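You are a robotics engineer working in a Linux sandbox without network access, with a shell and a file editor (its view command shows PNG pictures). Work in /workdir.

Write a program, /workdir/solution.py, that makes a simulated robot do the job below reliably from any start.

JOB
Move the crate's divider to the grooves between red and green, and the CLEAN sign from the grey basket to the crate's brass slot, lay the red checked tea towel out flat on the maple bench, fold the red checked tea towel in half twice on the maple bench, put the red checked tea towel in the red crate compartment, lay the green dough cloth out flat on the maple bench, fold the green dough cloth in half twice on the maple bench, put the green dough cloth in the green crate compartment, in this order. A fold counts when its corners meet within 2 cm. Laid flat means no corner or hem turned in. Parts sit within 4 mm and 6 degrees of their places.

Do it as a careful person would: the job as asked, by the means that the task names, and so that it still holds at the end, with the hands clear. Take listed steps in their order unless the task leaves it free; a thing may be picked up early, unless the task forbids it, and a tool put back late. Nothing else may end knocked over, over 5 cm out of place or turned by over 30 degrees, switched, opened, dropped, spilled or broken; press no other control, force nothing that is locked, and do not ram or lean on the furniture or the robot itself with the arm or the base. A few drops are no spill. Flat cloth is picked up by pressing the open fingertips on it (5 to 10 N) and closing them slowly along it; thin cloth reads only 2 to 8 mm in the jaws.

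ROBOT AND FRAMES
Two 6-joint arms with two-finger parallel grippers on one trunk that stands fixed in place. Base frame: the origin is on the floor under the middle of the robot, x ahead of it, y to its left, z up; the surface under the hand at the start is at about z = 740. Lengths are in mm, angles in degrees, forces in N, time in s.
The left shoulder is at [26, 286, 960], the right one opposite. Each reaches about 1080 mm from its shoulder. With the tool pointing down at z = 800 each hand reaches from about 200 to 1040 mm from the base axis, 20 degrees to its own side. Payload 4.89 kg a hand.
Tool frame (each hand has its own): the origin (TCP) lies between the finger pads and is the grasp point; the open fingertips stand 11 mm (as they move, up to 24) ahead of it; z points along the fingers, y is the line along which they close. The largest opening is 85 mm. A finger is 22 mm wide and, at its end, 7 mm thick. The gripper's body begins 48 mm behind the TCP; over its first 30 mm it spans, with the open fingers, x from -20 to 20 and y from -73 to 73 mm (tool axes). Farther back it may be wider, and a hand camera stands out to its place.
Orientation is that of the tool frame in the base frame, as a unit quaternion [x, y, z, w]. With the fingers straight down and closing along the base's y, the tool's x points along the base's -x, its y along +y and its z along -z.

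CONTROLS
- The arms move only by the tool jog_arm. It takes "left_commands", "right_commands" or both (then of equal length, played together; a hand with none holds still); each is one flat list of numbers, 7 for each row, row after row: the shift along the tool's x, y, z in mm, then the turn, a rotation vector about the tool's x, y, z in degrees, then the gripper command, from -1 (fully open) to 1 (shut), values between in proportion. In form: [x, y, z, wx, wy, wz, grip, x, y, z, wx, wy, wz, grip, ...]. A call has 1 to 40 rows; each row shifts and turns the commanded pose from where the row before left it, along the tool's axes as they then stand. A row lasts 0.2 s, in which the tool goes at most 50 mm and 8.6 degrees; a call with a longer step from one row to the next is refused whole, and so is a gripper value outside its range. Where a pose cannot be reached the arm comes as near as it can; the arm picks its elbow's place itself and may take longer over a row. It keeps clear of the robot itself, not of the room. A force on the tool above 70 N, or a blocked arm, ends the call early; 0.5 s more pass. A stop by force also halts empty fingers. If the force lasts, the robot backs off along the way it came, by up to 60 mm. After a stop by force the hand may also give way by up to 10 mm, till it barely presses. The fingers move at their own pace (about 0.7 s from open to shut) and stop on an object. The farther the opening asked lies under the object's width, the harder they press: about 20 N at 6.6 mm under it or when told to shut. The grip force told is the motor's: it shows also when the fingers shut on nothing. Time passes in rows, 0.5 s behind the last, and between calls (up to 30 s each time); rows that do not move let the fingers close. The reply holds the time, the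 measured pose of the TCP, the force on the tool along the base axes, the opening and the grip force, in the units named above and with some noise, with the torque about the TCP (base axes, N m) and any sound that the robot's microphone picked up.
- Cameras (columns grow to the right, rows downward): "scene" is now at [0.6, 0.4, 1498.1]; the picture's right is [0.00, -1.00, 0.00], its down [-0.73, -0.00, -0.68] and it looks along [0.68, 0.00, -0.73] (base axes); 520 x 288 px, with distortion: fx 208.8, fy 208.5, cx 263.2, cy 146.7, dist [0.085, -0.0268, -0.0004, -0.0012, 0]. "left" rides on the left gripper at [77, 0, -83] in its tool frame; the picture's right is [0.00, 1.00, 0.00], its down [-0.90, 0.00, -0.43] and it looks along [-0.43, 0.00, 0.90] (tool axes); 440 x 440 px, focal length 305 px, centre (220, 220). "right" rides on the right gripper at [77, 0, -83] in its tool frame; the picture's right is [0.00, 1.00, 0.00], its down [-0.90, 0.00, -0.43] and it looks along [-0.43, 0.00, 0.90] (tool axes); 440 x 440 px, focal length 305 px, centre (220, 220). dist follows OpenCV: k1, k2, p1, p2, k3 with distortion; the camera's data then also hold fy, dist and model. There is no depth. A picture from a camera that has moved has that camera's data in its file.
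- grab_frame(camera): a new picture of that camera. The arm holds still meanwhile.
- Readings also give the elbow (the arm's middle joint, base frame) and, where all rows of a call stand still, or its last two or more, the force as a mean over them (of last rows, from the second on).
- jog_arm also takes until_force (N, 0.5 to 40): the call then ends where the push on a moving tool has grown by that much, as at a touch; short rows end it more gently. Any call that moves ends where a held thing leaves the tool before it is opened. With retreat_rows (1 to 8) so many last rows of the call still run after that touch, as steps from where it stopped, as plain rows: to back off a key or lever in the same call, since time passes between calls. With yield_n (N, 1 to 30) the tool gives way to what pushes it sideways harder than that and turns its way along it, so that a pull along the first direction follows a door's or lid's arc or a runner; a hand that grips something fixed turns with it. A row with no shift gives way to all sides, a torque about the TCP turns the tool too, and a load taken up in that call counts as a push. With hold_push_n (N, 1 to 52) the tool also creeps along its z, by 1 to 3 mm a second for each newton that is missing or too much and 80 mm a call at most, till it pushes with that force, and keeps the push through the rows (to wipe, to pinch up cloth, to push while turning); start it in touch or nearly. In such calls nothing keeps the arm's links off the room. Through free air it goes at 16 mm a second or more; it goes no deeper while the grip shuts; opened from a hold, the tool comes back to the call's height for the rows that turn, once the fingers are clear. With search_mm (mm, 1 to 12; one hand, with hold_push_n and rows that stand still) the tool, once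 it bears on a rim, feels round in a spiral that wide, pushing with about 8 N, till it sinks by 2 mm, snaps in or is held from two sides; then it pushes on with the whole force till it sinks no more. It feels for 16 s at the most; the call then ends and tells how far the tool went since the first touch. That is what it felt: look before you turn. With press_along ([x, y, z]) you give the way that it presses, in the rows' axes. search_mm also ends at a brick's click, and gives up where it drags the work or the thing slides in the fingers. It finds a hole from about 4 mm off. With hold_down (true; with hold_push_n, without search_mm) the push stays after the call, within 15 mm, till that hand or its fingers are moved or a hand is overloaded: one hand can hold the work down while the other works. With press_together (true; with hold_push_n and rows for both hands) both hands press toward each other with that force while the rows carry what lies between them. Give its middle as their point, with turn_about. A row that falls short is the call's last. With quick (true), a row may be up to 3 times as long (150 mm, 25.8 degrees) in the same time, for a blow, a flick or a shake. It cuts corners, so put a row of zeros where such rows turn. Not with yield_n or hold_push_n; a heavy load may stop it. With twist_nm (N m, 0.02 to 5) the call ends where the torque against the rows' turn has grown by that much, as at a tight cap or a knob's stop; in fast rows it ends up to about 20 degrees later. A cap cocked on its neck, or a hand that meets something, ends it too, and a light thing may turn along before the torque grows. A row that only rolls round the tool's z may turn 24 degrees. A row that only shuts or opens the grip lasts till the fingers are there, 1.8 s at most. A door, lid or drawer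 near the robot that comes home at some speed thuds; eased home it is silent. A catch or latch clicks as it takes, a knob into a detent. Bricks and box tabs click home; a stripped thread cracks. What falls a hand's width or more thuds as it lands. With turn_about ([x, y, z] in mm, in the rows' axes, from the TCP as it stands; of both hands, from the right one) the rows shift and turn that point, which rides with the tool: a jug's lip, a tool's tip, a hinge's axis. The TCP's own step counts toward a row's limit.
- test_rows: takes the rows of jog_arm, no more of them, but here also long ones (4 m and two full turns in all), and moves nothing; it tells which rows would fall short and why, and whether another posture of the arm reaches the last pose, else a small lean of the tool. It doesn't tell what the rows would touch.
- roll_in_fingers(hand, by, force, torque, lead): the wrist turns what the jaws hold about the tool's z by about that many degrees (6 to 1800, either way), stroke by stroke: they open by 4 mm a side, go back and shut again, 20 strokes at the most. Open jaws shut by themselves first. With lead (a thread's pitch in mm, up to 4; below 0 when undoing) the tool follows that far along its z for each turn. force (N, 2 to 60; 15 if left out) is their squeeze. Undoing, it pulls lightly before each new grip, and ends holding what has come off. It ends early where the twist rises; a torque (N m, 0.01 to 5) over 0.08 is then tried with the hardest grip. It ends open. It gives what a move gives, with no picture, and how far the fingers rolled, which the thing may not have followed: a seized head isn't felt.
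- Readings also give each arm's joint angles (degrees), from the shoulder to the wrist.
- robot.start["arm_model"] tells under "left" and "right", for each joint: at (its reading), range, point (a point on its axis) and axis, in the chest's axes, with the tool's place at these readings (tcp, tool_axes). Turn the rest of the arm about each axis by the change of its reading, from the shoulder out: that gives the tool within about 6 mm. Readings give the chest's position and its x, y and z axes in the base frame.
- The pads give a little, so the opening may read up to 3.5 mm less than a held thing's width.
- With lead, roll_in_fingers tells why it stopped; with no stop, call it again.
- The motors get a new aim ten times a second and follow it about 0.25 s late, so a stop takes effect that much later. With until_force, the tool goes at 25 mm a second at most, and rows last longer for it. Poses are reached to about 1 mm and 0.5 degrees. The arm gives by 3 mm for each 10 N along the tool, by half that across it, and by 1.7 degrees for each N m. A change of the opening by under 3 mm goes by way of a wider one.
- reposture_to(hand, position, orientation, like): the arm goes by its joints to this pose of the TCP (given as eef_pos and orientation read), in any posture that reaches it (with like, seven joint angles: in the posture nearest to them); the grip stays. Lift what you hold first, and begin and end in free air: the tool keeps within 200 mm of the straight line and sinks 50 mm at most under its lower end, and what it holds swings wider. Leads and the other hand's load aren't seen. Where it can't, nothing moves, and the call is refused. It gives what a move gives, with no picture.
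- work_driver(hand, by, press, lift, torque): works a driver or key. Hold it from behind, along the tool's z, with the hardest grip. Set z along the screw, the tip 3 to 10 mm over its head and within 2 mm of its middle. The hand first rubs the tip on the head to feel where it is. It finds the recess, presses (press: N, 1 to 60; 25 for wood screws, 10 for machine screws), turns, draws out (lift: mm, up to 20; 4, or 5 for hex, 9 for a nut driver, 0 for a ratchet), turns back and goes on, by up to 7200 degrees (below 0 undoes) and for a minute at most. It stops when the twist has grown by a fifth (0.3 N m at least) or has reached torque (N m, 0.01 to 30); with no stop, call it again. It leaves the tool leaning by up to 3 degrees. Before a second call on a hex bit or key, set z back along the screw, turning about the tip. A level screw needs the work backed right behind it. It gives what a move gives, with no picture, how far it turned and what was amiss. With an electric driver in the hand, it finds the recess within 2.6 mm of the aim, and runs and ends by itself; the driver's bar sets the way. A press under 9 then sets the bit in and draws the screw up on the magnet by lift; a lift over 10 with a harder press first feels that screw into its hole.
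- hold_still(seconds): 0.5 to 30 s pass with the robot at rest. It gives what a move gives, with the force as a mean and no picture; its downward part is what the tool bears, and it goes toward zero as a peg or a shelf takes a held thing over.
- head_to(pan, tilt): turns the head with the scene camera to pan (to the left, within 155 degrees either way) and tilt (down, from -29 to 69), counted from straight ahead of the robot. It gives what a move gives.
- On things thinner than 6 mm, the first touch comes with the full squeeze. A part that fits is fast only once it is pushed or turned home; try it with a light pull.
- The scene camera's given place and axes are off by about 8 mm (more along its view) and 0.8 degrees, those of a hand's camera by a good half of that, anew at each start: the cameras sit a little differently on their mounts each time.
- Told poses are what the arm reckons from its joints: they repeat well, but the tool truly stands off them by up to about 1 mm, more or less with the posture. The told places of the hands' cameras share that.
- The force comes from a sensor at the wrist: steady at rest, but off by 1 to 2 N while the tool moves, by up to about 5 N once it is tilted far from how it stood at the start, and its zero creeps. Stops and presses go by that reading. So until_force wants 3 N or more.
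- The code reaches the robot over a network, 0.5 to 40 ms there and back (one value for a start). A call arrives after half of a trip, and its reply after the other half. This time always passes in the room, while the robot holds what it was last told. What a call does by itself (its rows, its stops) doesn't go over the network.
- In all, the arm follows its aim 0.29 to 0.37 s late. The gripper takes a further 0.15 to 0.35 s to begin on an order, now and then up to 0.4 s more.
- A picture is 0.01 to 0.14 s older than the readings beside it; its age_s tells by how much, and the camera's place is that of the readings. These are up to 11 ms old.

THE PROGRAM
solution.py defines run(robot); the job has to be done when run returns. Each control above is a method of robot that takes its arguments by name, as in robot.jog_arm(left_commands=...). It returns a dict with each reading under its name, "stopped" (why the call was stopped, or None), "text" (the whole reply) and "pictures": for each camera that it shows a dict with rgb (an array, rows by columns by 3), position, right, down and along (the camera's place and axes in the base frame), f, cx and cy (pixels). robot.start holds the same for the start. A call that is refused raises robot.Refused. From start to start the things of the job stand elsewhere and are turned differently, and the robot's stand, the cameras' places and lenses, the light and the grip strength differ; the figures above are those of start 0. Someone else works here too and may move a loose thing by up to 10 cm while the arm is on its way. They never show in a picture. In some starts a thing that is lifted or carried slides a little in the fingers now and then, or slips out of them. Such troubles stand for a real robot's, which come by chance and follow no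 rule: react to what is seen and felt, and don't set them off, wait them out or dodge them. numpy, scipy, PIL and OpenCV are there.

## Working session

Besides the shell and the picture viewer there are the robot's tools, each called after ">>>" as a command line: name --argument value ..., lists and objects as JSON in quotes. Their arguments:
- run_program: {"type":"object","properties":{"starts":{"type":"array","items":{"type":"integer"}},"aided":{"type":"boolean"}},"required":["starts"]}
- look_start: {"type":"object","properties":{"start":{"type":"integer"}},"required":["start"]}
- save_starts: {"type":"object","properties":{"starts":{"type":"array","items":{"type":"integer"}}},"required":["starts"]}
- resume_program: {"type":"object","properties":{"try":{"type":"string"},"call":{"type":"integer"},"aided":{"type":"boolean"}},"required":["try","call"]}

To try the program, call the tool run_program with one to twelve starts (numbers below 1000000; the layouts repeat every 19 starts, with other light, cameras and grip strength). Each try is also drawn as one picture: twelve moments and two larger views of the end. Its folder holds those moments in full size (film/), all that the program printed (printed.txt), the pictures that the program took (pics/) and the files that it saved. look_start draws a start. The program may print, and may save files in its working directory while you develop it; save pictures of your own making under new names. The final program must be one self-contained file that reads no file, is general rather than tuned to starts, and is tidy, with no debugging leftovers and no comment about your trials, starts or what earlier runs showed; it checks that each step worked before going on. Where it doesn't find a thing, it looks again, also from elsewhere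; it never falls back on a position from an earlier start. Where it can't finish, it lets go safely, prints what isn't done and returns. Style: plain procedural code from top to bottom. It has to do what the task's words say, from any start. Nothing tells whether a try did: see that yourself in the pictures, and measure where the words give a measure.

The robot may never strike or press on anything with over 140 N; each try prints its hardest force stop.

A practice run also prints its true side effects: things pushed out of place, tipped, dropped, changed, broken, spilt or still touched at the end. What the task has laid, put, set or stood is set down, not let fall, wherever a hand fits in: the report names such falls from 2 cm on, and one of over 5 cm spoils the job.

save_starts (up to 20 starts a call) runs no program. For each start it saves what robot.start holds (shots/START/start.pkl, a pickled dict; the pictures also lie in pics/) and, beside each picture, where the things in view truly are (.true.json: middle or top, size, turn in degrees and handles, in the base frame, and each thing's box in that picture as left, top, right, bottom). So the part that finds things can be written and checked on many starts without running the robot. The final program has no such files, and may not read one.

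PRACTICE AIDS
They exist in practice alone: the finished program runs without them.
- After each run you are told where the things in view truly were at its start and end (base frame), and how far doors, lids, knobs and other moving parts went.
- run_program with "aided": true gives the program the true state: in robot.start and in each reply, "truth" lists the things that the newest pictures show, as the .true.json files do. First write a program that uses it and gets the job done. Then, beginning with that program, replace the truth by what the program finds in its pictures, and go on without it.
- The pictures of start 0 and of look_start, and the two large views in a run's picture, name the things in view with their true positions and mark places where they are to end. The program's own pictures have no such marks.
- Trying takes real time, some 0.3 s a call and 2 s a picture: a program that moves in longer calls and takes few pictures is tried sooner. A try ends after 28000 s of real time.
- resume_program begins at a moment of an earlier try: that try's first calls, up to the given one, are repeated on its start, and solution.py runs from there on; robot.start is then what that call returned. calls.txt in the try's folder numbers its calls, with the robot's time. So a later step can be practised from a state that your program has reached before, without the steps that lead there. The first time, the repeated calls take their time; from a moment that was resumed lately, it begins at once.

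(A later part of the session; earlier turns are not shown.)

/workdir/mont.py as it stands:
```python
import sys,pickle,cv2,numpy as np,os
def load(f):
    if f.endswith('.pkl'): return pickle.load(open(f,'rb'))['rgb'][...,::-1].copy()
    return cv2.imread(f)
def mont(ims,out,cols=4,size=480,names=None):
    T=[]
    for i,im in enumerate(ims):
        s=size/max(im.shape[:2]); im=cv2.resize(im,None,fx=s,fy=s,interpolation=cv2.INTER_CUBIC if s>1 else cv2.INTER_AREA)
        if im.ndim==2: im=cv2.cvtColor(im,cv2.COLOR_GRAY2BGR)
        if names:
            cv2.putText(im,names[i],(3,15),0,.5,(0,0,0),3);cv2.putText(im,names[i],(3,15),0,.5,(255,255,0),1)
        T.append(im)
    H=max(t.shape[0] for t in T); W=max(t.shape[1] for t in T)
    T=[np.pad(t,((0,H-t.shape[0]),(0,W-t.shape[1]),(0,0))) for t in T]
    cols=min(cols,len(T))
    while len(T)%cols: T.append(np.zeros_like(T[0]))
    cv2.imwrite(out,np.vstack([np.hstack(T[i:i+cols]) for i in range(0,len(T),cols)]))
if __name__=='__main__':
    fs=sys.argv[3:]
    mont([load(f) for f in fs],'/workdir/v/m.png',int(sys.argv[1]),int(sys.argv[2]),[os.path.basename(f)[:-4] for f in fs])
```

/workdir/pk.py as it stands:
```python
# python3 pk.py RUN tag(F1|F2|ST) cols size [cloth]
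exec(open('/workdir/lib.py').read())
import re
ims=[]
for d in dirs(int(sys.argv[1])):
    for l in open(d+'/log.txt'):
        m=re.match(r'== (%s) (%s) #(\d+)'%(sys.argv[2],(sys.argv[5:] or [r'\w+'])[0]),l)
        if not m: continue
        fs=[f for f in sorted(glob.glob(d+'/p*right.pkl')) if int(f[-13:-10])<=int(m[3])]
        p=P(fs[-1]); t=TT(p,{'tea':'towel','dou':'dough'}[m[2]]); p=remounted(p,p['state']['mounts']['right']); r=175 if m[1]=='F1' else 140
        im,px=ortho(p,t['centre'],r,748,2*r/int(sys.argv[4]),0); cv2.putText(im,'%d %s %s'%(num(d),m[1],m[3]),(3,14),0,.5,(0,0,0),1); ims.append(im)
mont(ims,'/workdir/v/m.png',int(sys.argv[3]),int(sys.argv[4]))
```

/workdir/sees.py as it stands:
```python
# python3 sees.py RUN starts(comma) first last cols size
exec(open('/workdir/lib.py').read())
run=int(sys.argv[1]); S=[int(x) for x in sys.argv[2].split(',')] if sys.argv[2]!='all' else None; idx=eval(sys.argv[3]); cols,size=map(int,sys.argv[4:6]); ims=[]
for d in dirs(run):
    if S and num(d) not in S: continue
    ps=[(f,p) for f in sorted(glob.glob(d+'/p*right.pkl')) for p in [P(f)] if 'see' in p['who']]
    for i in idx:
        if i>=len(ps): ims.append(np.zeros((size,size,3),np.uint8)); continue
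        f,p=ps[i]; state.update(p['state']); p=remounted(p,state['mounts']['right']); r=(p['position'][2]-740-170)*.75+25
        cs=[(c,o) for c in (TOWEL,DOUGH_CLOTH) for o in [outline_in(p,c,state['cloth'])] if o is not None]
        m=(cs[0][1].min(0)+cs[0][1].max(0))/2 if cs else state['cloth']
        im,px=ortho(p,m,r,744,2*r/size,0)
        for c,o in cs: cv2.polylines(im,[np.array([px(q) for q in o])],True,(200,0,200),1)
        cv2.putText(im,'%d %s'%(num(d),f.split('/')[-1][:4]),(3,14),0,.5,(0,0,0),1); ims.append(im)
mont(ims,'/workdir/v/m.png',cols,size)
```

```bash
cd /workdir && for s in 57 60 61 62 65 66 69 75; do echo "#### $s"; grep -v '^>' runs/050_start$s/log.txt | grep -v '^  --' | grep -v 'push on\|touch' | cut -c1-200; done
```

```text
#### 57
## {'inset': 24} 14
  #43 jog 3r 2s t=70 r [659.9, -440.6, 835.8] F[-1.2, -0.1, 2.1] o0.0 g26.9 stopped in row 3 (right hand): the force on the tool changed by as muc 
  #54 jog 12r 2s t=95 r [848.4, -438.4, 849.8] F[-0.5, 0.4, 2.1] o4.1 g32.7 stopped in row 8 (right hand): the force on the tool changed by as muc 
  #60 jog 6r 2s t=105 r [847.7, -436.3, 839.7] F[-0.2, -0.7, 2.2] o0.0 g27.3 stopped in row 6 (right hand): the force on the tool changed by as muc 
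  #73 jog 35r 25s t=146 l [699.0, 127.0, 1083.5] F[0.0, -1.4, -0.3] o1.9 g37.1 r [699.0, -227.4, 1081.2] F[-0.8, 0.8, 0.9] o2.4 g32.4 stopped in row 32 (left hand): the force on the tool changed by as
  #85 jog 16r 5s t=191 l [496.5, 102.7, 1080.4] F[0.2, -0.5, -0.1] o2.4 g36.7 r [497.5, -205.2, 1082.0] F[-0.5, 0.1, 0.1] o0.0 g14.6 stopped in row 4 (right hand): the force on the tool changed by as 
  #95 jog 33r 27s t=229 l [497.8, 116.1, 1081.5] F[0.1, -2.5, 0.1] o2.4 g37.2 r [496.6, -219.3, 1082.6] F[0.0, 2.4, 0.1] o3.5 g36.4 stopped in row 26 (left hand): the force on the tool changed by as m
  #106 jog 11r 12s t=271 l [698.0, 142.5, 1081.5] F[0.0, -2.8, 0.0] o2.7 g36.6 r [697.4, -244.6, 1082.0] F[-0.5, 2.7, 0.6] o6.5 g6.2 stopped in row 11 (left hand): the force on the tool changed by as 
  #117 jog 11r 8s t=308 l [497.2, 135.9, 1082.0] F[-0.2, -2.3, 0.1] o2.4 g36.9 r [497.5, -237.8, 1082.5] F[-0.4, 2.3, 1.0] o2.4 g36.3 stopped in row 10 (right hand): the force on the tool changed by a
  #159 jog 4r 5s t=468 l [672.1, 158.4, 815.3] F[0.5, -0.3, 0.5] o2.4 g36.9 r [673.4, -224.7, 815.9] F[-0.2, 0.2, 0.2] o0.0 g27.6 stopped in row 4 (right hand): the held thing left the tool; the comma
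  #168 jog 5r 7s t=498 l [697.3, 137.7, 1082.9] F[0.1, -2.0, -0.2] o1.9 g37.1 r [697.9, -241.5, 1081.5] F[0.5, 3.0, -1.0] o2.4 g37.0 stopped in row 5 (right hand): the force on the tool changed by as 
## CRASH Traceback (most recent call last):
  File "solution.py", line 1337, in run
    try: f(robot)
         ~^^^^^^^
  File "solution.py", line 1392, in run
    put_away(TOWEL); put_away(DOUGH_CLOTH); put_back()
    ~~~~~~~~^^^^^^^
  File "solution.py", line 1261, in put_away
    corners = fold_once(cloth, lay_flat(cloth))
                               ~~~~~~~~^^^^^^^
  File "solution.py", line 1359, in w
    r=f(*a,**k)
  File "solution.py", line 1102, in lay_flat
    raise RuntimeError(f"the {cloth['name']} does not lie flat")
RuntimeError: the tea towel does not lie flat

#### 60
## {'inset': 24} 14
  #39 jog 8r 4s t=64 r [582.3, -437.1, 800.1] F[0.1, -0.2, 1.5] o5.9 g32.1 stopped in row 8 (right hand): the force on the tool changed by as muc 
  #43 jog 3r 1s t=69 r [582.1, -436.8, 835.9] F[0.2, -0.2, 1.5] o0.0 g27.8 stopped in row 3 (right hand): the force on the tool changed by as muc 
  #61 jog 12r 3s t=104 r [770.7, -440.6, 822.0] F[0.1, -0.8, 0.8] o4.1 g30.3 stopped in row 12 (right hand): the force on the tool changed by as mu 
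  #65 jog 7r 2s t=110 r [770.4, -440.8, 839.9] F[0.3, -0.5, 1.1] o0.0 g23.6 stopped in row 7 (right hand): the force on the tool changed by as muc 
  #85 jog 36r 20s t=160 l [689.8, 150.6, 1082.0] F[0.4, -2.6, 0.2] o2.4 g29.5 r [691.0, -198.9, 1082.6] F[-0.1, 2.5, -0.1] o2.7 g34.1 stopped in row 31 (left hand): the force on the tool changed by as
== flat tea #100 t=214 87/22 100/9
== F1 tea #109 t=243 306 207 298 208 far(-5,-2,-3) near(-8,5,6)
  J 114 [[313.0, -126.0], [621.0, -127.0], [612.0, 78.0], [310.0, 78.0]] far(-6,-2,-3) near(-9,5,5) tb(-294,2,4) 302
  CL 116 [3.5, 3.2]
  AIM 119 [-6. -0.] [-10.5   1. ] true-seen [-3.2  2.1]
== F2 tea #123 t=273 147 211 151 214 far(-5,-4,-2) near(0,4,2) tb(-4,-3,3) S 10
  J 128 [[313.0, -91.0], [526.0, -104.0], [525.0, 47.0], [315.0, 54.0]] far(-3,5,-3) near(5,-1,5) tb(-3,5,3) 11
  CL 132 [5.9]
== ST tea #137 t=312 far(-2,-3,-2) near(-3,0,3) tb(-6,-4,2) S 11 top 774.0
  #145 jog 4r 6s t=334 l [534.6, 452.8, 814.2] F[0.1, 0.2, -0.3] o0.0 g27.5 r [548.7, 293.4, 810.8] F[0.8, 0.5, -0.5] o2.4 g29.3 stopped in row 4 (left hand): the held thing left the tool; the comman 
== flat dou #170 t=422 85/23x 100/17
== F1 dou #179 t=449 276 138 286 142 far(-19,7,0) near(-22,16,-3)
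  J 184 [[313.0, -97.0], [590.0, -111.0], [599.0, 25.0], [315.0, 47.0]] far(-17,10,0) near(-12,20,-26) tb(-274,24,-9) 292
  CL 186 [12.7, 1.6]
  AIM 189 [-7.5 -0. ] [-8. -6.] true-seen [-7.7  5.3]
== F2 dou #193 t=480 141 147 119 150 far(-22,6,0) near(-8,-7,-3) tb(16,32,4) S 45
  J 198 [[313.0, -94.0], [463.0, -88.0], [461.0, 33.0], [310.0, 47.0]] far(6,18,7) near(-4,9,-3) tb(21,-24,19) 45
  CL 202 [6.5]
== ST dou #207 t=521 far(-104,-36,58) near(-5,7,0) tb(72,-136,-18) S 182 top 805.0
#### 61
## {'inset': 45} 14
  #43 jog 3r 1s t=72 r [656.3, -347.0, 835.9] F[0.2, 0.2, 1.0] o0.0 g32.8 stopped in row 3 (right hand): the force on the tool changed by as muc 
  #61 jog 12r 3s t=108 r [467.8, -348.9, 822.6] F[0.7, -0.3, 0.4] o3.8 g38.8 stopped in row 12 (right hand): the force on the tool changed by as mu 
  #65 jog 7r 2s t=114 r [468.4, -348.9, 839.8] F[0.4, 0.1, 1.3] o0.0 g32.8 stopped in row 7 (right hand): the force on the tool changed by as muc 
  #85 jog 36r 21s t=167 l [705.2, 203.5, 1081.8] F[0.4, -2.0, -0.6] o2.1 g42.7 r [702.6, -152.1, 1080.4] F[1.0, 2.3, -0.1] o2.8 g43.1 stopped in row 32 (left hand): the force on the tool changed by as
  #89 jog 17r 3s t=180 l [463.1, 209.3, 777.2] F[0.6, 0.6, -0.5] o60.9 g0.1 r [463.9, -155.0, 776.0] F[1.0, 0.2, -0.5] o68.2 g0.0 stopped in row 3 (right hand): the held thing left the tool; the comma
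  #100 jog 17r 4s t=218 l [745.7, 233.9, 782.2] F[3.3, 0.6, -4.8] o59.8 g0.1 r [745.7, -175.9, 783.5] F[2.6, -1.3, -4.9] o59.5 g0.1 stopped in row 3 (left hand): the held thing left the tool; the comm
== flat tea #102 t=222 80/40 99/11
== F1 tea #111 t=247 301 208 298 208 far(-4,0,-2) near(-12,6,-9)
  J 116 [[364.0, -76.0], [666.0, -82.0], [662.0, 126.0], [358.0, 135.0]] far(-4,0,-2) near(-11,6,-13) tb(-296,8,2) 303
  CL 118 [2.4, 2.8]
  AIM 121 [-3.5  1. ] [-4. -6.] true-seen [-2.1 -0.7]
== F2 tea #125 t=278 149 214 143 215 far(-3,1,-2) near(-4,6,4) tb(-4,6,4) S 13
  J 130 [[364.0, -49.0], [575.0, -52.0], [572.0, 90.0], [359.0, 100.0]] far(1,2,-3) near(5,3,6) tb(6,4,8) 15
  CL 134 [12.2]
== ST tea #139 t=318 far(4,-19,26) near(-6,3,10) tb(2,5,2) S 32 top 798.0
  #148 jog 17r 12s t=344 l [703.8, 145.7, 1064.2] F[0.2, -2.3, -0.8] o2.4 g40.9 r [705.0, -93.6, 1065.2] F[0.9, 2.3, -0.1] o2.4 g42.8 stopped in row 17 (left hand): the force on the tool changed by as
  #163 jog 17r 2s t=396 l [735.7, 161.0, 782.5] F[1.7, 0.4, -1.9] o59.8 g0.0 r [736.9, -108.7, 783.9] F[0.3, -1.2, -1.1] o59.8 g0.1 stopped in row 3 (left hand): the held thing left the tool; the comm
  #174 jog 17r 3s t=439 l [473.1, 156.5, 786.2] F[-0.7, 0.1, -1.4] o60.5 g0.1 r [473.6, -103.9, 785.0] F[0.4, 0.5, -0.3] o60.5 g0.1 stopped in row 3 (right hand): the held thing left the tool; the com
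== flat dou #186 t=477 81/25 99/19 98/15 100/15
== F1 dou #195 t=505 282 139 283 132 far(-4,12,-1) near(-15,-9,-4)
  #199 jog 10r 3s t=514 l [563.1, 387.6, 1018.1] F[1.5, 0.7, -1.6] o85.0 g0.0 r [409.3, 28.0, 795.7] F[2.8, 0.7, -2.4] o85.0 g0.0 stopped in row 3 (right hand): the held thing left the tool; the comma
  J 201 [[366.0, -40.0], [644.0, -34.0], [647.0, 105.0], [363.0, 98.0]] far(-5,12,-1) near(-10,-8,-15) tb(-274,-4,-2) 282
  CL 203 [3.8, 4.5]
  AIM 206 [-21.   -3.5] [-21.5 -12.5] true-seen [-2.3  5.5]
== F2 dou #210 t=537 143 136 144 148 far(-7,11,-2) near(-15,-2,19) tb(15,2,16) S 29
  J 215 [[356.0, -45.0], [495.0, -54.0], [505.0, 90.0], [355.0, 98.0]] far(11,7,-1) near(-1,7,15) tb(-1,-20,17) 33
  CL 219 [13.6]
== ST dou #224 t=575 far(-13,-61,-48) near(6,-12,8) tb(2,50,45) S 109 top 822.0
#### 62
## {'inset': 24} 14
  #43 jog 2r 2s t=69 r [595.1, -397.7, 835.5] F[-0.1, -0.2, 0.9] o0.0 g30.8 stopped in row 2 (right hand): the force on the tool changed by as muc 
  #61 jog 12r 5s t=105 r [783.1, -393.9, 822.3] F[0.1, -0.2, 0.5] o4.0 g34.7 stopped in row 12 (right hand): the force on the tool changed by as mu 
  #65 jog 7r 3s t=111 r [783.5, -393.8, 839.5] F[0.1, 0.2, 1.6] o0.0 g28.8 stopped in row 7 (right hand): the force on the tool changed by as muc 
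  #85 jog 36r 26s t=158 l [690.8, 180.3, 1081.1] F[0.3, -2.6, 0.9] o2.0 g39.0 r [688.1, -189.0, 1082.8] F[0.3, 2.0, -0.8] o2.9 g38.9 stopped in row 35 (left hand): the force on the tool changed by as 
  #101 jog 17r 4s t=212 l [731.4, 199.6, 788.3] F[-0.1, 0.5, -1.7] o74.9 g0.2 r [729.5, -207.7, 786.1] F[0.5, -0.9, -0.9] o63.2 g0.0 stopped in row 3 (right hand): the held thing left the tool; the co
== flat tea #103 t=216 79/26 100/9
== F1 tea #112 t=240 301 207 298 207 far(-3,0,-2) near(-9,7,-5)
  J 117 [[314.0, -109.0], [614.0, -114.0], [611.0, 94.0], [308.0, 99.0]] far(-4,1,-2) near(-9,7,-10) tb(-296,7,-1) 302
  CL 119 [2.3, 2.3]
  AIM 122 [-2.5  0.5] [-6.  -6.5] true-seen [-1.8 -0.5]
== F2 tea #126 t=272 148 213 142 213 far(-2,0,-2) near(-5,6,3) tb(-2,6,4) S 12
  J 131 [[312.0, -78.0], [523.0, -84.0], [520.0, 59.0], [310.0, 72.0]] far(1,2,-5) near(6,6,6) tb(6,2,8) 16
  CL 135 [7.2]
== ST tea #140 t=310 far(-29,-30,-43) near(-5,8,1) tb(8,21,38) S 75 top 811.0
  #164 jog 17r 2s t=389 l [722.3, 129.8, 788.0] F[0.5, 0.9, 0.6] o59.2 g0.0 r [721.8, -136.1, 787.3] F[0.4, 0.6, -1.5] o62.8 g0.1 stopped in row 3 (right hand): the held thing left the tool; the comma
== flat dou #166 t=394 86/19 100/13
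== F1 dou #175 t=425 279 139 285 135 far(-3,10,-1) near(-14,1,-14)
  J 180 [[311.0, -71.0], [588.0, -71.0], [596.0, 67.0], [312.0, 70.0]] far(-3,10,-1) near(-12,1,-22) tb(-276,2,4) 283
  CL 182 [3.6, 2.9]
  AIM 185 [-3.5  1.5] [-9.  -5.5] true-seen [-0.9  4.4]
== F2 dou #189 t=456 136 138 138 145 far(-3,9,-2) near(0,1,3) tb(-2,-2,4) S 10
  J 195 [[309.0, -74.0], [447.0, -87.0], [450.0, 51.0], [308.0, 64.0]] far(9,2,0) near(-1,-1,6) tb(-2,2,6) 11
  CL 199 [14.4]
== ST dou #204 t=496 far(-135,188,1) near(1,-6,4) tb(64,-96,4) S 234 top 800.0
#### 65
## {'inset': 45} 14
  #43 jog 2r 1s t=70 r [594.1, -437.3, 835.5] F[0.1, 0.1, 0.7] o0.0 g34.9 stopped in row 2 (right hand): the force on the tool changed by as muc 
  #57 jog 5r 4s t=95 r [368.6, 358.9, 875.6] F[0.0, -0.4, -0.2] o0.0 g30.8 stopped in row 5 (right hand): the held thing left the tool; the comma 
  #82 jog 6r 2s t=148 r [782.8, -440.3, 839.9] F[0.4, 0.1, 1.3] o0.0 g33.2 stopped in row 6 (right hand): the force on the tool changed by as muc 
== flat tea #116 t=249 81/19 100/8
== F1 tea #125 t=273 298 208 298 210 far(-3,0,-2) near(-11,3,5)
## watch jut_out AttributeError("'NoneType' object has no attribute 'round'")
== F2 tea #146 t=317 False far(-3,0,-2) near(-3,5,-9) tb(-235,26,-68) S 251
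  #154 jog 37r 5s t=341 l [489.3, 65.8, 1082.1] F[0.2, -1.7, -0.5] o2.4 g42.7 r [490.5, -113.3, 1082.3] F[1.2, 2.4, -0.5] o2.4 g42.9 stopped in row 4 (right hand): the force on the tool changed by as 
== flat tea #182 t=444 43/14 56/29 77/26 99/8
== F1 tea #191 t=467 304 207 295 211 far(5,-2,-3) near(6,5,-4)
  J 196 [[316.0, -129.0], [617.0, -132.0], [610.0, 75.0], [311.0, 78.0]] far(4,-2,-4) near(7,4,-2) tb(-296,7,-2) 301
  CL 198 [4.0, 3.2]
  AIM 201 [-9.   0.5] [-13.5  -3.5] true-seen [-8.7  0.2]
== F2 tea #205 t=499 198 208 176 219 far(12,2,-3) near(-19,-11,3) tb(106,86,0) S 153
## CRASH Traceback (most recent call last):
  File "solution.py", line 1337, in run
    try: f(robot)
         ~^^^^^^^
  File "solution.py", line 1392, in run
    put_away(TOWEL); put_away(DOUGH_CLOTH); put_back()
    ~~~~~~~~^^^^^^^
  File "solution.py", line 1266, in put_away
    raise RuntimeError(f"the {cloth['name']} does not come out folded")
RuntimeError: the tea towel does not come out folded

#### 66
## {'inset': 45} 14
  #43 jog 2r 1s t=71 r [687.5, -358.6, 835.8] F[-0.6, -0.1, 1.4] o0.0 g22.0 stopped in row 2 (right hand): the force on the tool changed by as muc 
  #61 jog 12r 2s t=106 r [875.5, -356.5, 850.5] F[-0.5, 0.1, 1.9] o4.1 g28.0 stopped in row 8 (right hand): the force on the tool changed by as muc 
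  #63 jog 12r 4s t=111 r [875.3, -354.8, 822.7] F[-0.1, 0.1, 1.9] o4.1 g27.7 stopped in row 12 (right hand): the force on the tool changed by as mu 
  #67 jog 7r 2s t=117 r [875.0, -354.8, 840.0] F[-0.6, -0.6, 2.0] o0.0 g21.7 stopped in row 7 (right hand): the force on the tool changed by as muc 
  #86 jog 36r 25s t=171 l [731.2, 197.5, 1081.9] F[1.2, -1.6, -0.3] o2.2 g31.5 r [732.3, -174.6, 1081.1] F[0.2, 2.4, -1.0] o3.0 g31.7 stopped in row 35 (left hand): the force on the tool changed by as
  #90 jog 17r 3s t=184 l [493.3, 205.7, 778.1] F[2.8, 1.6, -2.4] o59.9 g0.0 r [494.9, -176.3, 775.6] F[1.5, 0.8, -2.4] o74.4 g0.7 stopped in row 3 (right hand): the held thing left the tool; the comma
== flat tea #135 t=330 81/25 100/17 95/18 96/20 100/7
== F1 tea #144 t=359 300 207 297 210 far(-3,-4,-4) near(-3,2,-1)
## watch jut_out AttributeError("'NoneType' object has no attribute 'round'")
== F2 tea #168 t=408 False far(-3,-4,-4) near(0,1,-5) tb(-224,-2,-76) S 239
  #176 jog 37r 10s t=430 l [532.6, 101.9, 1082.3] F[-0.5, 0.7, 0.1] o4.1 g31.9 r [532.9, -73.0, 1082.7] F[-0.8, 0.2, 0.9] o5.5 g4.4 stopped in row 3 (left hand): the force on the tool changed by as mu
  #187 jog 22r 6s t=473 l [732.9, 148.2, 1080.8] F[-0.3, -1.5, -0.6] o3.7 g32.1 r [733.3, -122.7, 1081.5] F[-1.8, 1.9, 0.8] o10.4 g31.8 stopped in row 4 (left hand): the force on the tool changed by a
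  #192 jog 17r 3s t=489 l [497.2, 158.2, 785.5] F[5.1, 1.6, -4.2] o59.6 g0.0 r [495.5, -131.2, 787.8] F[3.4, -0.3, -3.4] o59.9 g0.0 stopped in row 3 (left hand): the held thing left the tool; the comm
  #200 jog 23r 7s t=516 l [532.0, 153.4, 1082.3] F[-0.3, -1.8, -0.7] o10.0 g32.1 r [533.4, -128.1, 1082.2] F[-1.4, 3.1, 0.7] o3.0 g31.6 stopped in row 6 (right hand): the force on the tool changed by 
  #211 jog 22r 4s t=559 l [730.8, 148.1, 1081.0] F[0.0, -2.2, 0.5] o3.3 g32.1 r [732.7, -118.4, 1082.5] F[-1.6, 2.3, 0.6] o4.1 g32.0 stopped in row 4 (left hand): the force on the tool changed by as m
  #223 jog 22r 6s t=599 l [534.0, 150.7, 1082.5] F[0.1, -2.2, -0.4] o4.8 g20.7 r [532.0, -122.7, 1080.9] F[-1.0, 2.3, 0.3] o8.9 g28.4 stopped in row 4 (left hand): the force on the tool changed by as 
  #235 jog 22r 7s t=641 l [732.0, 151.1, 1081.3] F[0.1, -1.4, 0.0] o1.9 g32.0 r [732.2, -123.7, 1081.6] F[-1.5, 2.3, 0.4] o2.2 g32.1 stopped in row 5 (right hand): the force on the tool changed by as 
  #247 jog 21r 10s t=686 l [532.6, 149.8, 1081.4] F[-0.1, -0.4, 0.0] o6.3 g5.2 r [532.5, -121.9, 1082.2] F[-1.2, 0.9, 0.2] o2.2 g31.3 stopped in row 4 (right hand): the force on the tool changed by as
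  #258 jog 22r 5s t=721 l [731.5, 150.7, 1081.9] F[0.0, -1.3, -0.1] o2.2 g31.5 r [731.2, -124.1, 1081.2] F[-1.6, 0.7, 0.2] o2.2 g31.7 stopped in row 5 (left hand): the force on the tool changed by as 
  #270 jog 22r 5s t=767 l [531.6, 147.7, 1081.7] F[-0.2, -2.3, -1.0] o10.0 g30.8 r [532.0, -119.0, 1081.2] F[-1.8, 2.4, 0.5] o4.1 g31.5 stopped in row 4 (right hand): the force on the tool changed by 
  #281 jog 22r 3s t=802 l [732.3, 146.9, 1081.7] F[-0.6, -1.9, 0.1] o2.2 g31.8 r [733.1, -119.5, 1081.3] F[-2.4, 1.8, 0.8] o2.2 g31.6 stopped in row 4 (left hand): the force on the tool changed by as 
## CRASH Traceback (most recent call last):
  File "solution.py", line 1337, in run
    try: f(robot)
         ~^^^^^^^
  File "solution.py", line 1392, in run
    put_away(TOWEL); put_away(DOUGH_CLOTH); put_back()
    ~~~~~~~~^^^^^^^
  File "solution.py", line 1261, in put_away
    corners = fold_once(cloth, lay_flat(cloth))
                               ~~~~~~~~^^^^^^^
  File "solution.py", line 1359, in w
    r=f(*a,**k)
  File "solution.py", line 1102, in lay_flat
    raise RuntimeError(f"the {cloth['name']} does not lie flat")
RuntimeError: the tea towel does not lie flat

#### 69
## {'inset': 24} 7
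  #43 jog 3r 2s t=69 r [597.5, -439.0, 835.7] F[-1.2, 0.2, 0.9] o0.0 g26.3 stopped in row 3 (right hand): the force on the tool changed by as muc 
  #61 jog 12r 4s t=105 r [784.5, -418.1, 822.0] F[-0.5, 0.1, 1.6] o4.0 g28.4 stopped in row 12 (right hand): the force on the tool changed by as mu 
  #65 jog 7r 2s t=111 r [784.5, -417.8, 840.1] F[-0.8, 0.3, 1.8] o0.0 g21.6 stopped in row 7 (right hand): the force on the tool changed by as muc 
  #106 jog 17r 3s t=228 l [730.7, 180.3, 779.9] F[0.0, 0.9, -1.7] o58.8 g0.0 r [730.8, -231.0, 779.8] F[0.4, -0.3, -1.8] o75.2 g0.1 stopped in row 3 (right hand): the held thing left the tool; the com
== flat tea #108 t=232 81/20 100/8
== F1 tea #117 t=260 300 208 303 211 far(-1,-1,-2) near(-5,5,1)
  J 122 [[262.0, -129.0], [564.0, -139.0], [564.0, 68.0], [258.0, 79.0]] far(-1,0,-2) near(-6,5,1) tb(-294,10,0) 298
  CL 124 [2.5, 2.5]
  AIM 127 [-1.5  0.5] [-9. -7.] true-seen [-2.7 -0.7]
== F2 tea #131 t=291 148 211 147 220 far(-2,-1,-2) near(-2,5,2) tb(-1,4,4) S 9
  J 136 [[267.0, -105.0], [476.0, -113.0], [478.0, 36.0], [262.0, 47.0]] far(0,2,-4) near(6,2,4) tb(3,1,6) 12
  CL 140 [4.8]
== ST tea #145 t=330 far(0,11,-16) near(-5,2,1) tb(0,-2,12) S 21 top 786.0
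  #169 jog 17r 4s t=411 l [724.9, 107.2, 778.0] F[2.6, 2.2, -3.3] o63.5 g0.0 r [724.9, -159.2, 775.8] F[2.0, -2.2, -4.1] o75.2 g0.0 stopped in row 3 (right hand): the held thing left the tool; the com
== flat dou #171 t=415 85/16 100/13
== F1 dou #180 t=437 279 139 279 130 far(-1,9,-1) near(-5,4,-2)
  J 185 [[265.0, -92.0], [541.0, -76.0], [542.0, 63.0], [257.0, 35.0]] far(-1,10,-1) near(-4,2,-10) tb(-278,-16,-2) 280
  CL 187 [2.8, 4.0]
  AIM 190 [-9. -8.] [ -8.  -18.5] true-seen [-1.4  5.1]
== F2 dou #194 t=468 141 136 138 148 far(1,12,-2) near(-16,11,22) tb(12,4,10) S 29
  J 199 [[260.0, -95.0], [398.0, -103.0], [407.0, 37.0], [257.0, 46.0]] far(12,-1,1) near(8,8,19) tb(2,-16,9) 25
  CL 203 [11.5]
== ST dou #208 t=507 far(-145,185,7) near(-7,4,10) tb(82,-88,2) S 242 top 793.0
#### 75
## {'inset': 24} 14
  #39 jog 8r 3s t=62 r [691.2, -452.6, 804.6] F[0.3, 0.4, 0.9] o5.9 g30.4 stopped in row 8 (right hand): the force on the tool changed by as muc 
  #43 jog 4r 1s t=67 r [691.6, -453.0, 835.8] F[-0.4, 0.0, 1.5] o0.0 g22.6 stopped in row 4 (right hand): the force on the tool changed by as muc 
  #54 jog 12r 4s t=91 r [503.3, -459.2, 828.0] F[-0.5, 0.3, 0.5] o4.0 g27.9 stopped in row 12 (right hand): the force on the tool changed by as mu 
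  #58 jog 8r 2s t=97 r [503.7, -459.4, 840.0] F[-0.3, 0.2, 0.7] o0.0 g22.0 stopped in row 8 (right hand): the force on the tool changed by as muc 
  #70 jog 36r 27s t=135 l [732.9, 114.5, 1082.1] F[-0.1, 0.3, 0.1] o2.5 g31.7 r [733.4, -254.5, 1082.8] F[-0.1, -0.1, -0.7] o2.8 g9.1 stopped in row 35 (left hand): the force on the tool changed by as
  #85 jog 17r 4s t=185 l [772.7, 134.6, 787.0] F[1.3, 0.0, -2.0] o62.9 g0.1 r [773.5, -276.0, 789.2] F[-0.1, 0.0, -2.4] o59.2 g0.0 stopped in row 3 (left hand): the held thing left the tool; the comma
== flat tea #87 t=189 81/25 100/7
== F1 tea #96 t=212 301 207 298 208 far(-3,0,-3) near(-7,4,1)
  J 101 [[413.0, -175.0], [714.0, -180.0], [710.0, 26.0], [409.0, 34.0]] far(-3,-1,-3) near(-7,4,0) tb(-296,6,-2) 301
  CL 103 [2.5, 3.1]
  AIM 106 [-2. -4.] [-5.  -4.5] true-seen [-1.9  2.3]
== F2 tea #110 t=244 148 210 144 217 far(-3,-1,-2) near(0,5,2) tb(-2,1,3) S 6
  J 115 [[416.0, -142.0], [623.0, -159.0], [624.0, -13.0], [411.0, 0.0]] far(1,3,-5) near(4,0,6) tb(0,2,6) 11
  CL 119 [4.3]
== ST tea #124 t=282 far(-1,-1,-2) near(-2,2,2) tb(-4,-2,3) S 7 top 778.0
== flat dou #149 t=378 87/20 100/13
== F1 dou #158 t=401 280 141 285 136 far(-9,11,-1) near(-9,6,-4)
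  J 163 [[415.0, -135.0], [693.0, -132.0], [697.0, 6.0], [410.0, 3.0]] far(-8,11,-1) near(-7,6,-11) tb(-278,-2,-2) 285
  CL 165 [3.7, 4.3]
  AIM 168 [-16.5   7. ] [-26.    3.5] true-seen [-4.7  6.9]
== F2 dou #172 t=432 138 139 142 149 far(-10,9,-2) near(-12,5,20) tb(12,0,9) S 24
  J 177 [[409.0, -142.0], [549.0, -149.0], [558.0, -9.0], [405.0, -3.0]] far(11,9,0) near(5,8,20) tb(-1,-14,11) 26
  CL 181 [4.3]
== ST dou #186 t=469 far(-7,9,-1) near(-11,-2,15) tb(10,-6,7) S 21 top 775.0
```

```bash
cd /workdir && python3 pk.py 50 ST 5 300; ls runs/050_start61 | head -20; ls runs/050_start61/film
```

```text
calls.txt
film
film.png
log.txt
p002_scene.pkl
p004_right.pkl
p005_left.pkl
p007_right.pkl
p008_left.pkl
p010_right.pkl
p011_left.pkl
p013_right.pkl
p014_left.pkl
p021_right.pkl
p028_left.pkl
p030_right.pkl
p036_right.pkl
p051_left.pkl
p053_right.pkl
p059_right.pkl
00_0s.png
01_20s.png
02_49s.png
03_76s.png
04_105s.png
05_134s.png
06_190s.png
07_238s.png
08_301s.png
09_382s.png
10_500s.png
11_613s.png
```

View /workdir/v/m.png

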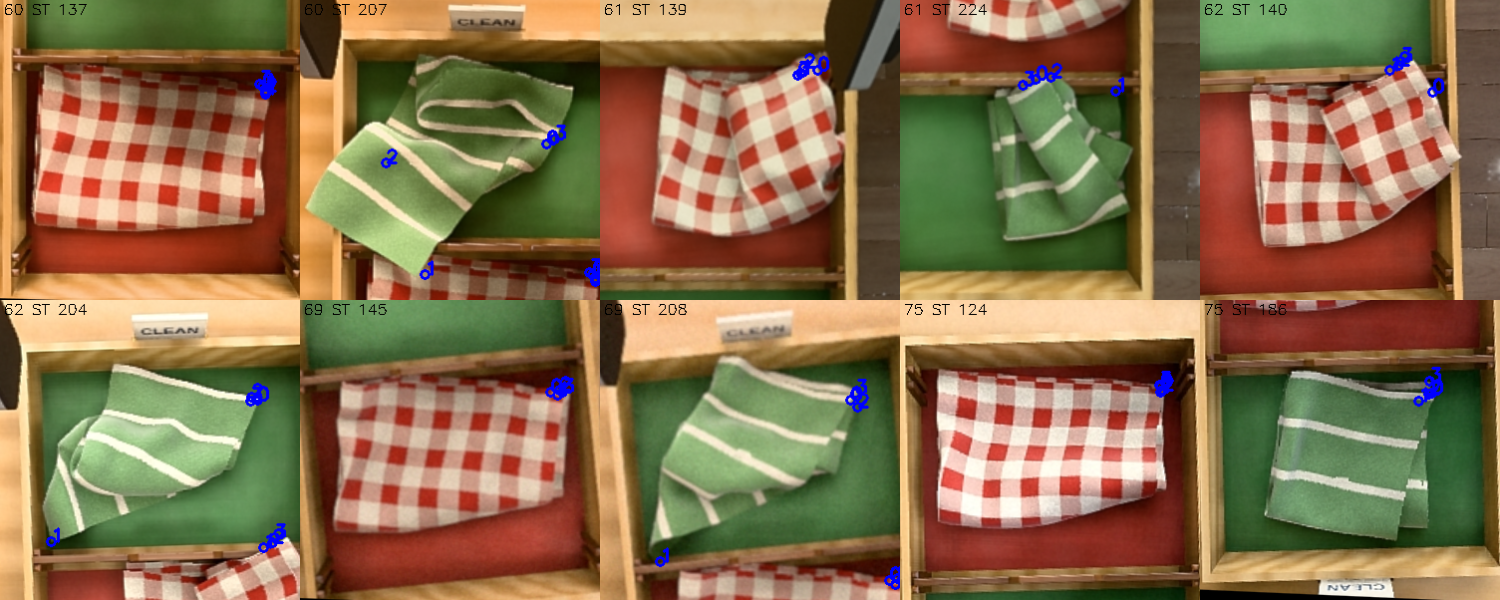

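```bash
cd /workdir && ls runs/045_start45 | grep -v pkl; ls old exp; for s in 44 45 53 54; do grep -h 'CL\|==' runs/045_start$s/log.txt | cut -c1-170; done; ls runs | grep 045; grep -n "def clamp" -A14 exp/c5.py old/*.py | head -60
```

```text
calls.txt
film
film.png
log.txt
pics
printed.txt
solution.py
exp:
an9.py
base0.py
c1.py
c2.py
c3.py
c4.py
dbg.py
e1.py
e10.py
e11.py
e12.py
e13.py
e14.py
e15.py
e16.py
e17.py
e18.py
e19.py
e2.py
e20.py
e21.py
e22.py
e23.py
e24.py
e25.py
e26.py
e27.py
e28.py
e3.py
e4.py
e5.py
e6.py
e7.py
e8.py
e9.py
r.py

old:
c4_b.py
c5.py
exp
h_fold_midline.py
src
== flat tea #170 t=493 85/29 94/15 100/6 100/8 100/7 100/8 100/7 100/10 100/11
== F1 tea #178 t=520 304 207 307 213 far(11,-3,-2) near(2,9,-2)
== F2 tea #198 t=561 False far(11,-3,-2) near(3,9,-2) tb(-295,3,0) S 302
    put_away(TOWEL); put_away(DOUGH_CLOTH); put_back()
== flat tea #96 t=215 81/26 100/8
== F1 tea #106 t=240 300 204 301 211 far(5,1,-4) near(0,8,-2)
  CL 113 [2.5, 2.5]
== F2 tea #117 t=270 142 213 150 222 far(2,1,-2) near(-10,6,2) tb(-3,0,4) S 12
  CL 126 [4.8]
== ST tea #131 t=309 far(3,2,-3) near(-13,3,3) tb(-4,0,4) S 14 top 773.0
== flat dou #152 t=386 86/18 100/14
== F1 dou #160 t=408 282 141 286 135 far(-5,10,-1) near(-13,0,-13)
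  CL 167 [2.8, 2.8]
== F2 dou #171 t=437 139 142 141 145 far(-4,9,-1) near(-2,-3,3) tb(14,-8,1) S 21
  CL 180 [4.8]
== ST dou #185 t=474 far(-1,5,-4) near(-2,-7,8) tb(12,-7,2) S 19 top 780.0
== flat tea #82 t=186 81/19 100/8
== F1 tea #90 t=209 303 207 304 211 far(5,3,-3) near(3,7,-3)
  CL 97 [3.3, 2.3]
== F2 tea #101 t=239 141 214 151 226 far(3,3,-2) near(-11,6,6) tb(4,6,2) S 14
  CL 110 [5.0]
== ST tea #115 t=277 far(3,2,-2) near(-15,4,9) tb(3,5,4) S 18 top 773.0
== flat dou #142 t=380 88/16x 100/11
== F1 dou #150 t=404 277 141 286 138 far(-2,5,-1) near(-8,1,-9)
  CL 157 [3.3, 2.6]
== F2 dou #161 t=434 138 141 132 145 far(-3,5,-2) near(0,-2,3) tb(6,4,2) S 9
  CL 170 [5.3]
== ST dou #175 t=472 far(-1,2,-2) near(-5,-8,6) tb(6,1,3) S 11 top 779.0
== flat tea #95 t=213 83/19 99/9
== F1 tea #103 t=238 301 205 301 210 far(4,1,-3) near(2,6,-2)
  CL 115 [3.5, 2.9]
== F2 tea #119 t=280 140 212 148 222 far(3,1,-2) near(-12,5,4) tb(-4,0,4) S 14
  CL 128 [4.4]
== ST tea #133 t=319 far(4,1,-2) near(-17,1,3) tb(-6,-1,4) S 18 top 773.0
== flat dou #153 t=400 86/13 100/12
== F1 dou #161 t=426 280 139 283 136 far(-3,11,-1) near(-12,1,-13)
  CL 173 [2.4, 2.9]
== F2 dou #177 t=468 138 139 130 144 far(-3,10,-2) near(-1,-1,2) tb(5,0,4) S 11
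  CL 186 [5.5]
== ST dou #191 t=505 far(0,6,-2) near(-4,-7,4) tb(4,0,4) S 10 top 778.0
045_start39
045_start40
045_start44
045_start45
045_start53
045_start54
old/c5.py:14:def clamp(g,lean=35):
old/c5.py-15-    travel({h:s[:2] for h,s in lip(g,-45,15,lean,54).items()},54)
old/c5.py-16-    follow([lip(g,-20,-22,lean,54)],80)
old/c5.py-17-    follow([lip(g,a,z,lean,w) for a,z,w in ((-15,-18,50),(-12,-12,42),(-10,-7,34),(-8,-3,26),(-6,0,18),(-4,2,10),(-3,3,0))],80,rest=1)
old/c5.py-18-def blend(a,b,t): return {h:(a[h][0]+(b[h][0]-a[h][0])*t,a[h][1]@turn(turn_between(a[h][1],b[h][1])*t)) for h in a}
old/c5.py-19-def foldB(cloth,q,hh=.75,end=45,short=12):
old/c5.py-20-    near=state['bench'][0]; L=cloth['size'][1]
old/c5.py-21-    g=pair(np.array([near,q[0][1]+15]),np.array([near,q[3][1]-15])); clamp(g); tr('clamped',cloth)
old/c5.py-22-    G={h:(q[i]+(-(L-q[i][0]+near)-short,s*15),g[h][1]) for h,i,s in (('right',1,1),('left',2,-1))}
old/c5.py-23-    r=gap(middle_of(g),middle_of(G))/2
old/c5.py-24-    st=[over(blend(g,G,(1-np.cos(t))/2),0,0,3+8*t/np.pi+hh*r*np.sin(t),35-(35+end)*t/np.pi) for t in np.linspace(0,np.pi,13)[1:]]
old/c5.py-25-    follow(st,100,rest=2); tr('down',cloth)
old/c5.py-26-    follow([over(G,0,a,11+z,-end,w) for a,z,w in ((1,2,14),(2,4,14),(3,5,14),(4,5.5,14),(40,22,14),(60,70,14))],60,rest=1)
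old/c5.py-27-    return result('F2',cloth)
old/c5.py-28-def swing(cloth,q,out=26):grep: exp/c5.py: No such file or directory
```

```bash
cd /workdir && sed -n 128,140p runs/050_start61/calls.txt | cut -c1-400; cat lib.py
```

```text
128 287.2 s jog_arm
129 289.9 s jog_arm
130 289.9 s grab_frame
131 293.1 s jog_arm
132 293.1 s grab_frame
133 297.7 s jog_arm
134 301.4 s jog_arm
135 308.3 s jog_arm
136 313.0 s jog_arm
137 315.9 s jog_arm
138 318.2 s jog_arm
139 318.2 s grab_frame
140 320.3 s jog_arm
import glob,pickle,sys,json,os
for f in sorted(glob.glob('/workdir/src/*.py')): exec(compile(open(f).read(),f,'exec'))
from mont import mont
np.set_printoptions(precision=1,suppress=True,linewidth=200)
def P(f): return pickle.load(open(f,'rb'))
def ortho(p,mid,reach,z=745,step=.5,lines=50):
    G=grid(mid,reach,z,step); im=sample(p,G)[::-1,::-1,::-1].copy()
    def px(q): return (int((mid[1]+reach-q[1])/step),int((mid[0]+reach-q[0])/step))
    if lines:
      for v in range(-1000,1300,lines):
        if abs(v-mid[0])<reach: y=px((v,0))[1]; cv2.line(im,(0,y),(9999,y),(255,255,0),1); cv2.putText(im,str(v),(2,y-2),0,.45,(0,0,0),1)
        if abs(v-mid[1])<reach: x=px((0,v))[0]; cv2.line(im,(x,0),(x,9999),(255,255,0),1); cv2.putText(im,str(v),(x+2,32),0,.45,(0,0,0),1)
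    for t in p.get('truth') or []:
        for i,c in enumerate(t.get('own_corners',[])): cv2.circle(im,px(c),4,(255,0,0),2); cv2.putText(im,str(i),px(c),0,.6,(255,0,0),2)
    return im,px
def marked(p,gamma=.7,s=2):
    im=cv2.resize((255*(p['rgb'][...,::-1]/255.)**gamma).astype(np.uint8),None,fx=s,fy=s,interpolation=cv2.INTER_CUBIC)
    for t in p.get('truth') or []:
        for i,c in enumerate(t.get('own_corners',[])): q=tuple(((project(p,c)+.5)*s).astype(int).tolist()); cv2.circle(im,q,3,(255,0,0),1); cv2.putText(im,str(i),q,0,.5,(255,0,0),1)
    return im
def layout(s):
    d={}
    for f in glob.glob('/workdir/shots/%d/pics/*.true.json'%(s%19)):
        for t in json.load(open(f))['things']: d[t['name']]=t
    return d
def TT(p,n):
    return ([t for t in (p.get('truth') or [] if 'rgb' in p else p.values()) if n in t['name']] or [None])[0]
def TP(p,n):
    t=TT(p,n); q=np.array([*t['centre'][:2],t['yaw']-90.]); return at(world(q,({'l':6.5,'b':-6.2}.get(n[0],0),0)),q[2])
def dirs(run): return sorted(glob.glob('/workdir/runs/%03d_*'%run),key=num)
def num(d): return int(d.split('start')[1].split('/')[0])
```

```bash
cd /workdir && diff runs/045_start45/solution.py runs/050_start61/solution.py | grep '^<' | cut -c1-220 | head -120; grep -h 'CL\|==' runs/045_start39/log.txt runs/045_start40/log.txt | cut -c1-150
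```

```text
< TOWEL = {"name": "tea towel", "size": (420.0, 298.0), "side": RED,
< DOUGH_CLOTH = {"name": "dough cloth", "size": (280.0, 280.0), "side": GREEN,
<     corners = []
<     for diagonal in angle + np.array([-135, -45, 45, 135]):
<         tip = outline[(outline @ way(diagonal)).argmax()]
<         around = outline[np.linalg.norm(outline - tip, axis=1) < 14]
<         corners.append(sum(side * (around @ side).max() for side in (way(diagonal - 45), way(diagonal + 45))))
<     return np.array(corners)
<     """Lead hands through waypoints, also where cloth leaves a hand on the way."""
<     for _ in range(3):
<         if not slipped(move({hand: [step[hand] for step in steps] for hand in steps[0]}, speed, **options)):
<             break
<         steps = steps[np.argmin([sum(gap(pose(hand)[0], step[hand][0]) for hand in step) for step in steps]):]
<     return all(opening(hand) > 0.8 for hand in grips)
<     starts, wait, pulls = {hand: state["width"][hand] for hand in hands}, 6, 8 if drags else 0
<                        enumerate([start] * wait + [*np.linspace(start, width, count + 1)[1:]] + [width] * 3)]
<         starts, wait = {hand: opening(hand) for hand in hands}, 0
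<     """Grips just inside the two corners of the outline's best edge, and the heading in which that edge faces."""
<     corners, options = corners_of(outline), []
<         points = [on_cloth(outline, corner + side * 18 * along + 30 * across(along), across(along))
<                   for corner, side in ((first, 1), (second, -1))]
<     tip = corners[np.linalg.norm(corners - outline.mean(axis=0), axis=1).argmax()]
<     inward = unit(outline.mean(axis=0) - tip)
< JUT = 25.0
< SCOOP = 35.0
<     grips = pair(near + along * 14, far - along * 14)
<         move({"right": [(None, None, None)]}, rest=6, hold_push_n=5)
<         move({"right": path}, speed=120, hold_push_n=5)
<     travel({hand: step[:2] for hand, step in over(grips, 0, -22, 28, SCOOP).items()}, 56)
<             ((3, -8, 56), (4, -7, 48), (4, -3, 40), (3, 1, 32), (2, 5, 22), (1, 7, 12), (0, 7, 0))], 80, rest=1)
<     follow([over(grips, 0, -z, z, SCOOP, 45) for z in (5, 4, 5, 40)], 80)
<     """Take the halved cloth by both near corners and turn them over onto the far ones."""
<             return None
<             break
<     else:
<         return None
<     right, left = (corners[far] + (corners[own][0] - near - 3, inset) for own, far, inset in ((0, 1, 16), (3, 2, -15)))
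<     span = gap(*(point for point, _ in grips.values()))
<     goal = {"right": (right, grips["right"][1]), "left": (right + unit(left - right) * span, grips["left"][1])}
<     rise_by = 0.375 * gap(middle_of(grips), middle_of(goal))
<     follow([over(between(grips, goal, (1 - np.cos(np.pi * part)) / 2), 0, 0, 7 + 4 * part + rise_by * np.sin(np.pi * part),
<                  SCOOP - (SCOOP + 45) * part) for part in np.linspace(0, 1, 13)[1:]], 100, rest=1)
<     lay_down(goal, 0, 11, 45)
<     state["cloth"] = middle_of(goal) - (45, 0)
<     return corners_seen(cloth)
<     K.update(inset=[35,50][k%2]); print('##',K)
== flat tea #95 t=208 88/27 100/7
== F1 tea #103 t=231 300 208 304 210 far(4,4,-3) near(0,10,0)
  CL 110 [3.9, 2.3]
== F2 tea #114 t=261 139 211 154 225 far(3,4,-2) near(-8,10,2) tb(-8,-9,7) S 18
  CL 123 [4.3]
== ST tea #128 t=300 far(4,6,-1) near(-13,4,2) tb(-10,-12,8) S 25 top 772.0
== flat dou #148 t=371 88/17 100/26
== F1 dou #156 t=393 280 139 283 132 far(-3,10,-1) near(-12,-1,-20)
  CL 163 [2.7, 3.9]
== F2 dou #167 t=424 138 140 130 144 far(-2,9,-1) near(-2,-1,4) tb(5,-2,4) S 10
  CL 176 [5.9]
== ST dou #181 t=461 far(1,7,-1) near(-4,-9,4) tb(4,-4,4) S 13 top 788.0
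== flat tea #90 t=198 87/28 100/9
== F1 tea #100 t=222 300 207 304 210 far(3,6,-4) near(-1,10,2)
  CL 107 [3.2, 2.4]
== F2 tea #111 t=251 139 211 155 225 far(2,5,-3) near(-10,9,1) tb(-4,-4,5) S 13
  CL 120 [5.2]
== ST tea #125 t=290 far(3,5,-3) near(-12,9,1) tb(-8,-4,5) S 17 top 771.0
== flat dou #152 t=393 77/20x 100/8
== F1 dou #160 t=414 280 141 282 133 far(-2,7,-1) near(-7,0,-1)
  CL 167 [3.2, 2.4]
== F2 dou #171 t=443 136 135 147 148 far(-4,7,-1) near(-1,-2,5) tb(14,-18,2) S 28
  CL 180 [4.0]
== ST dou #185 t=480 far(-135,178,30) near(-4,-2,9) tb(76,-107,-10) S 245 top 784.0
```

```bash
cd /workdir && python3 sees.py 50 57,66 "[0,1,2,3,4,5]" 6 300
```

```text
(no output)
```

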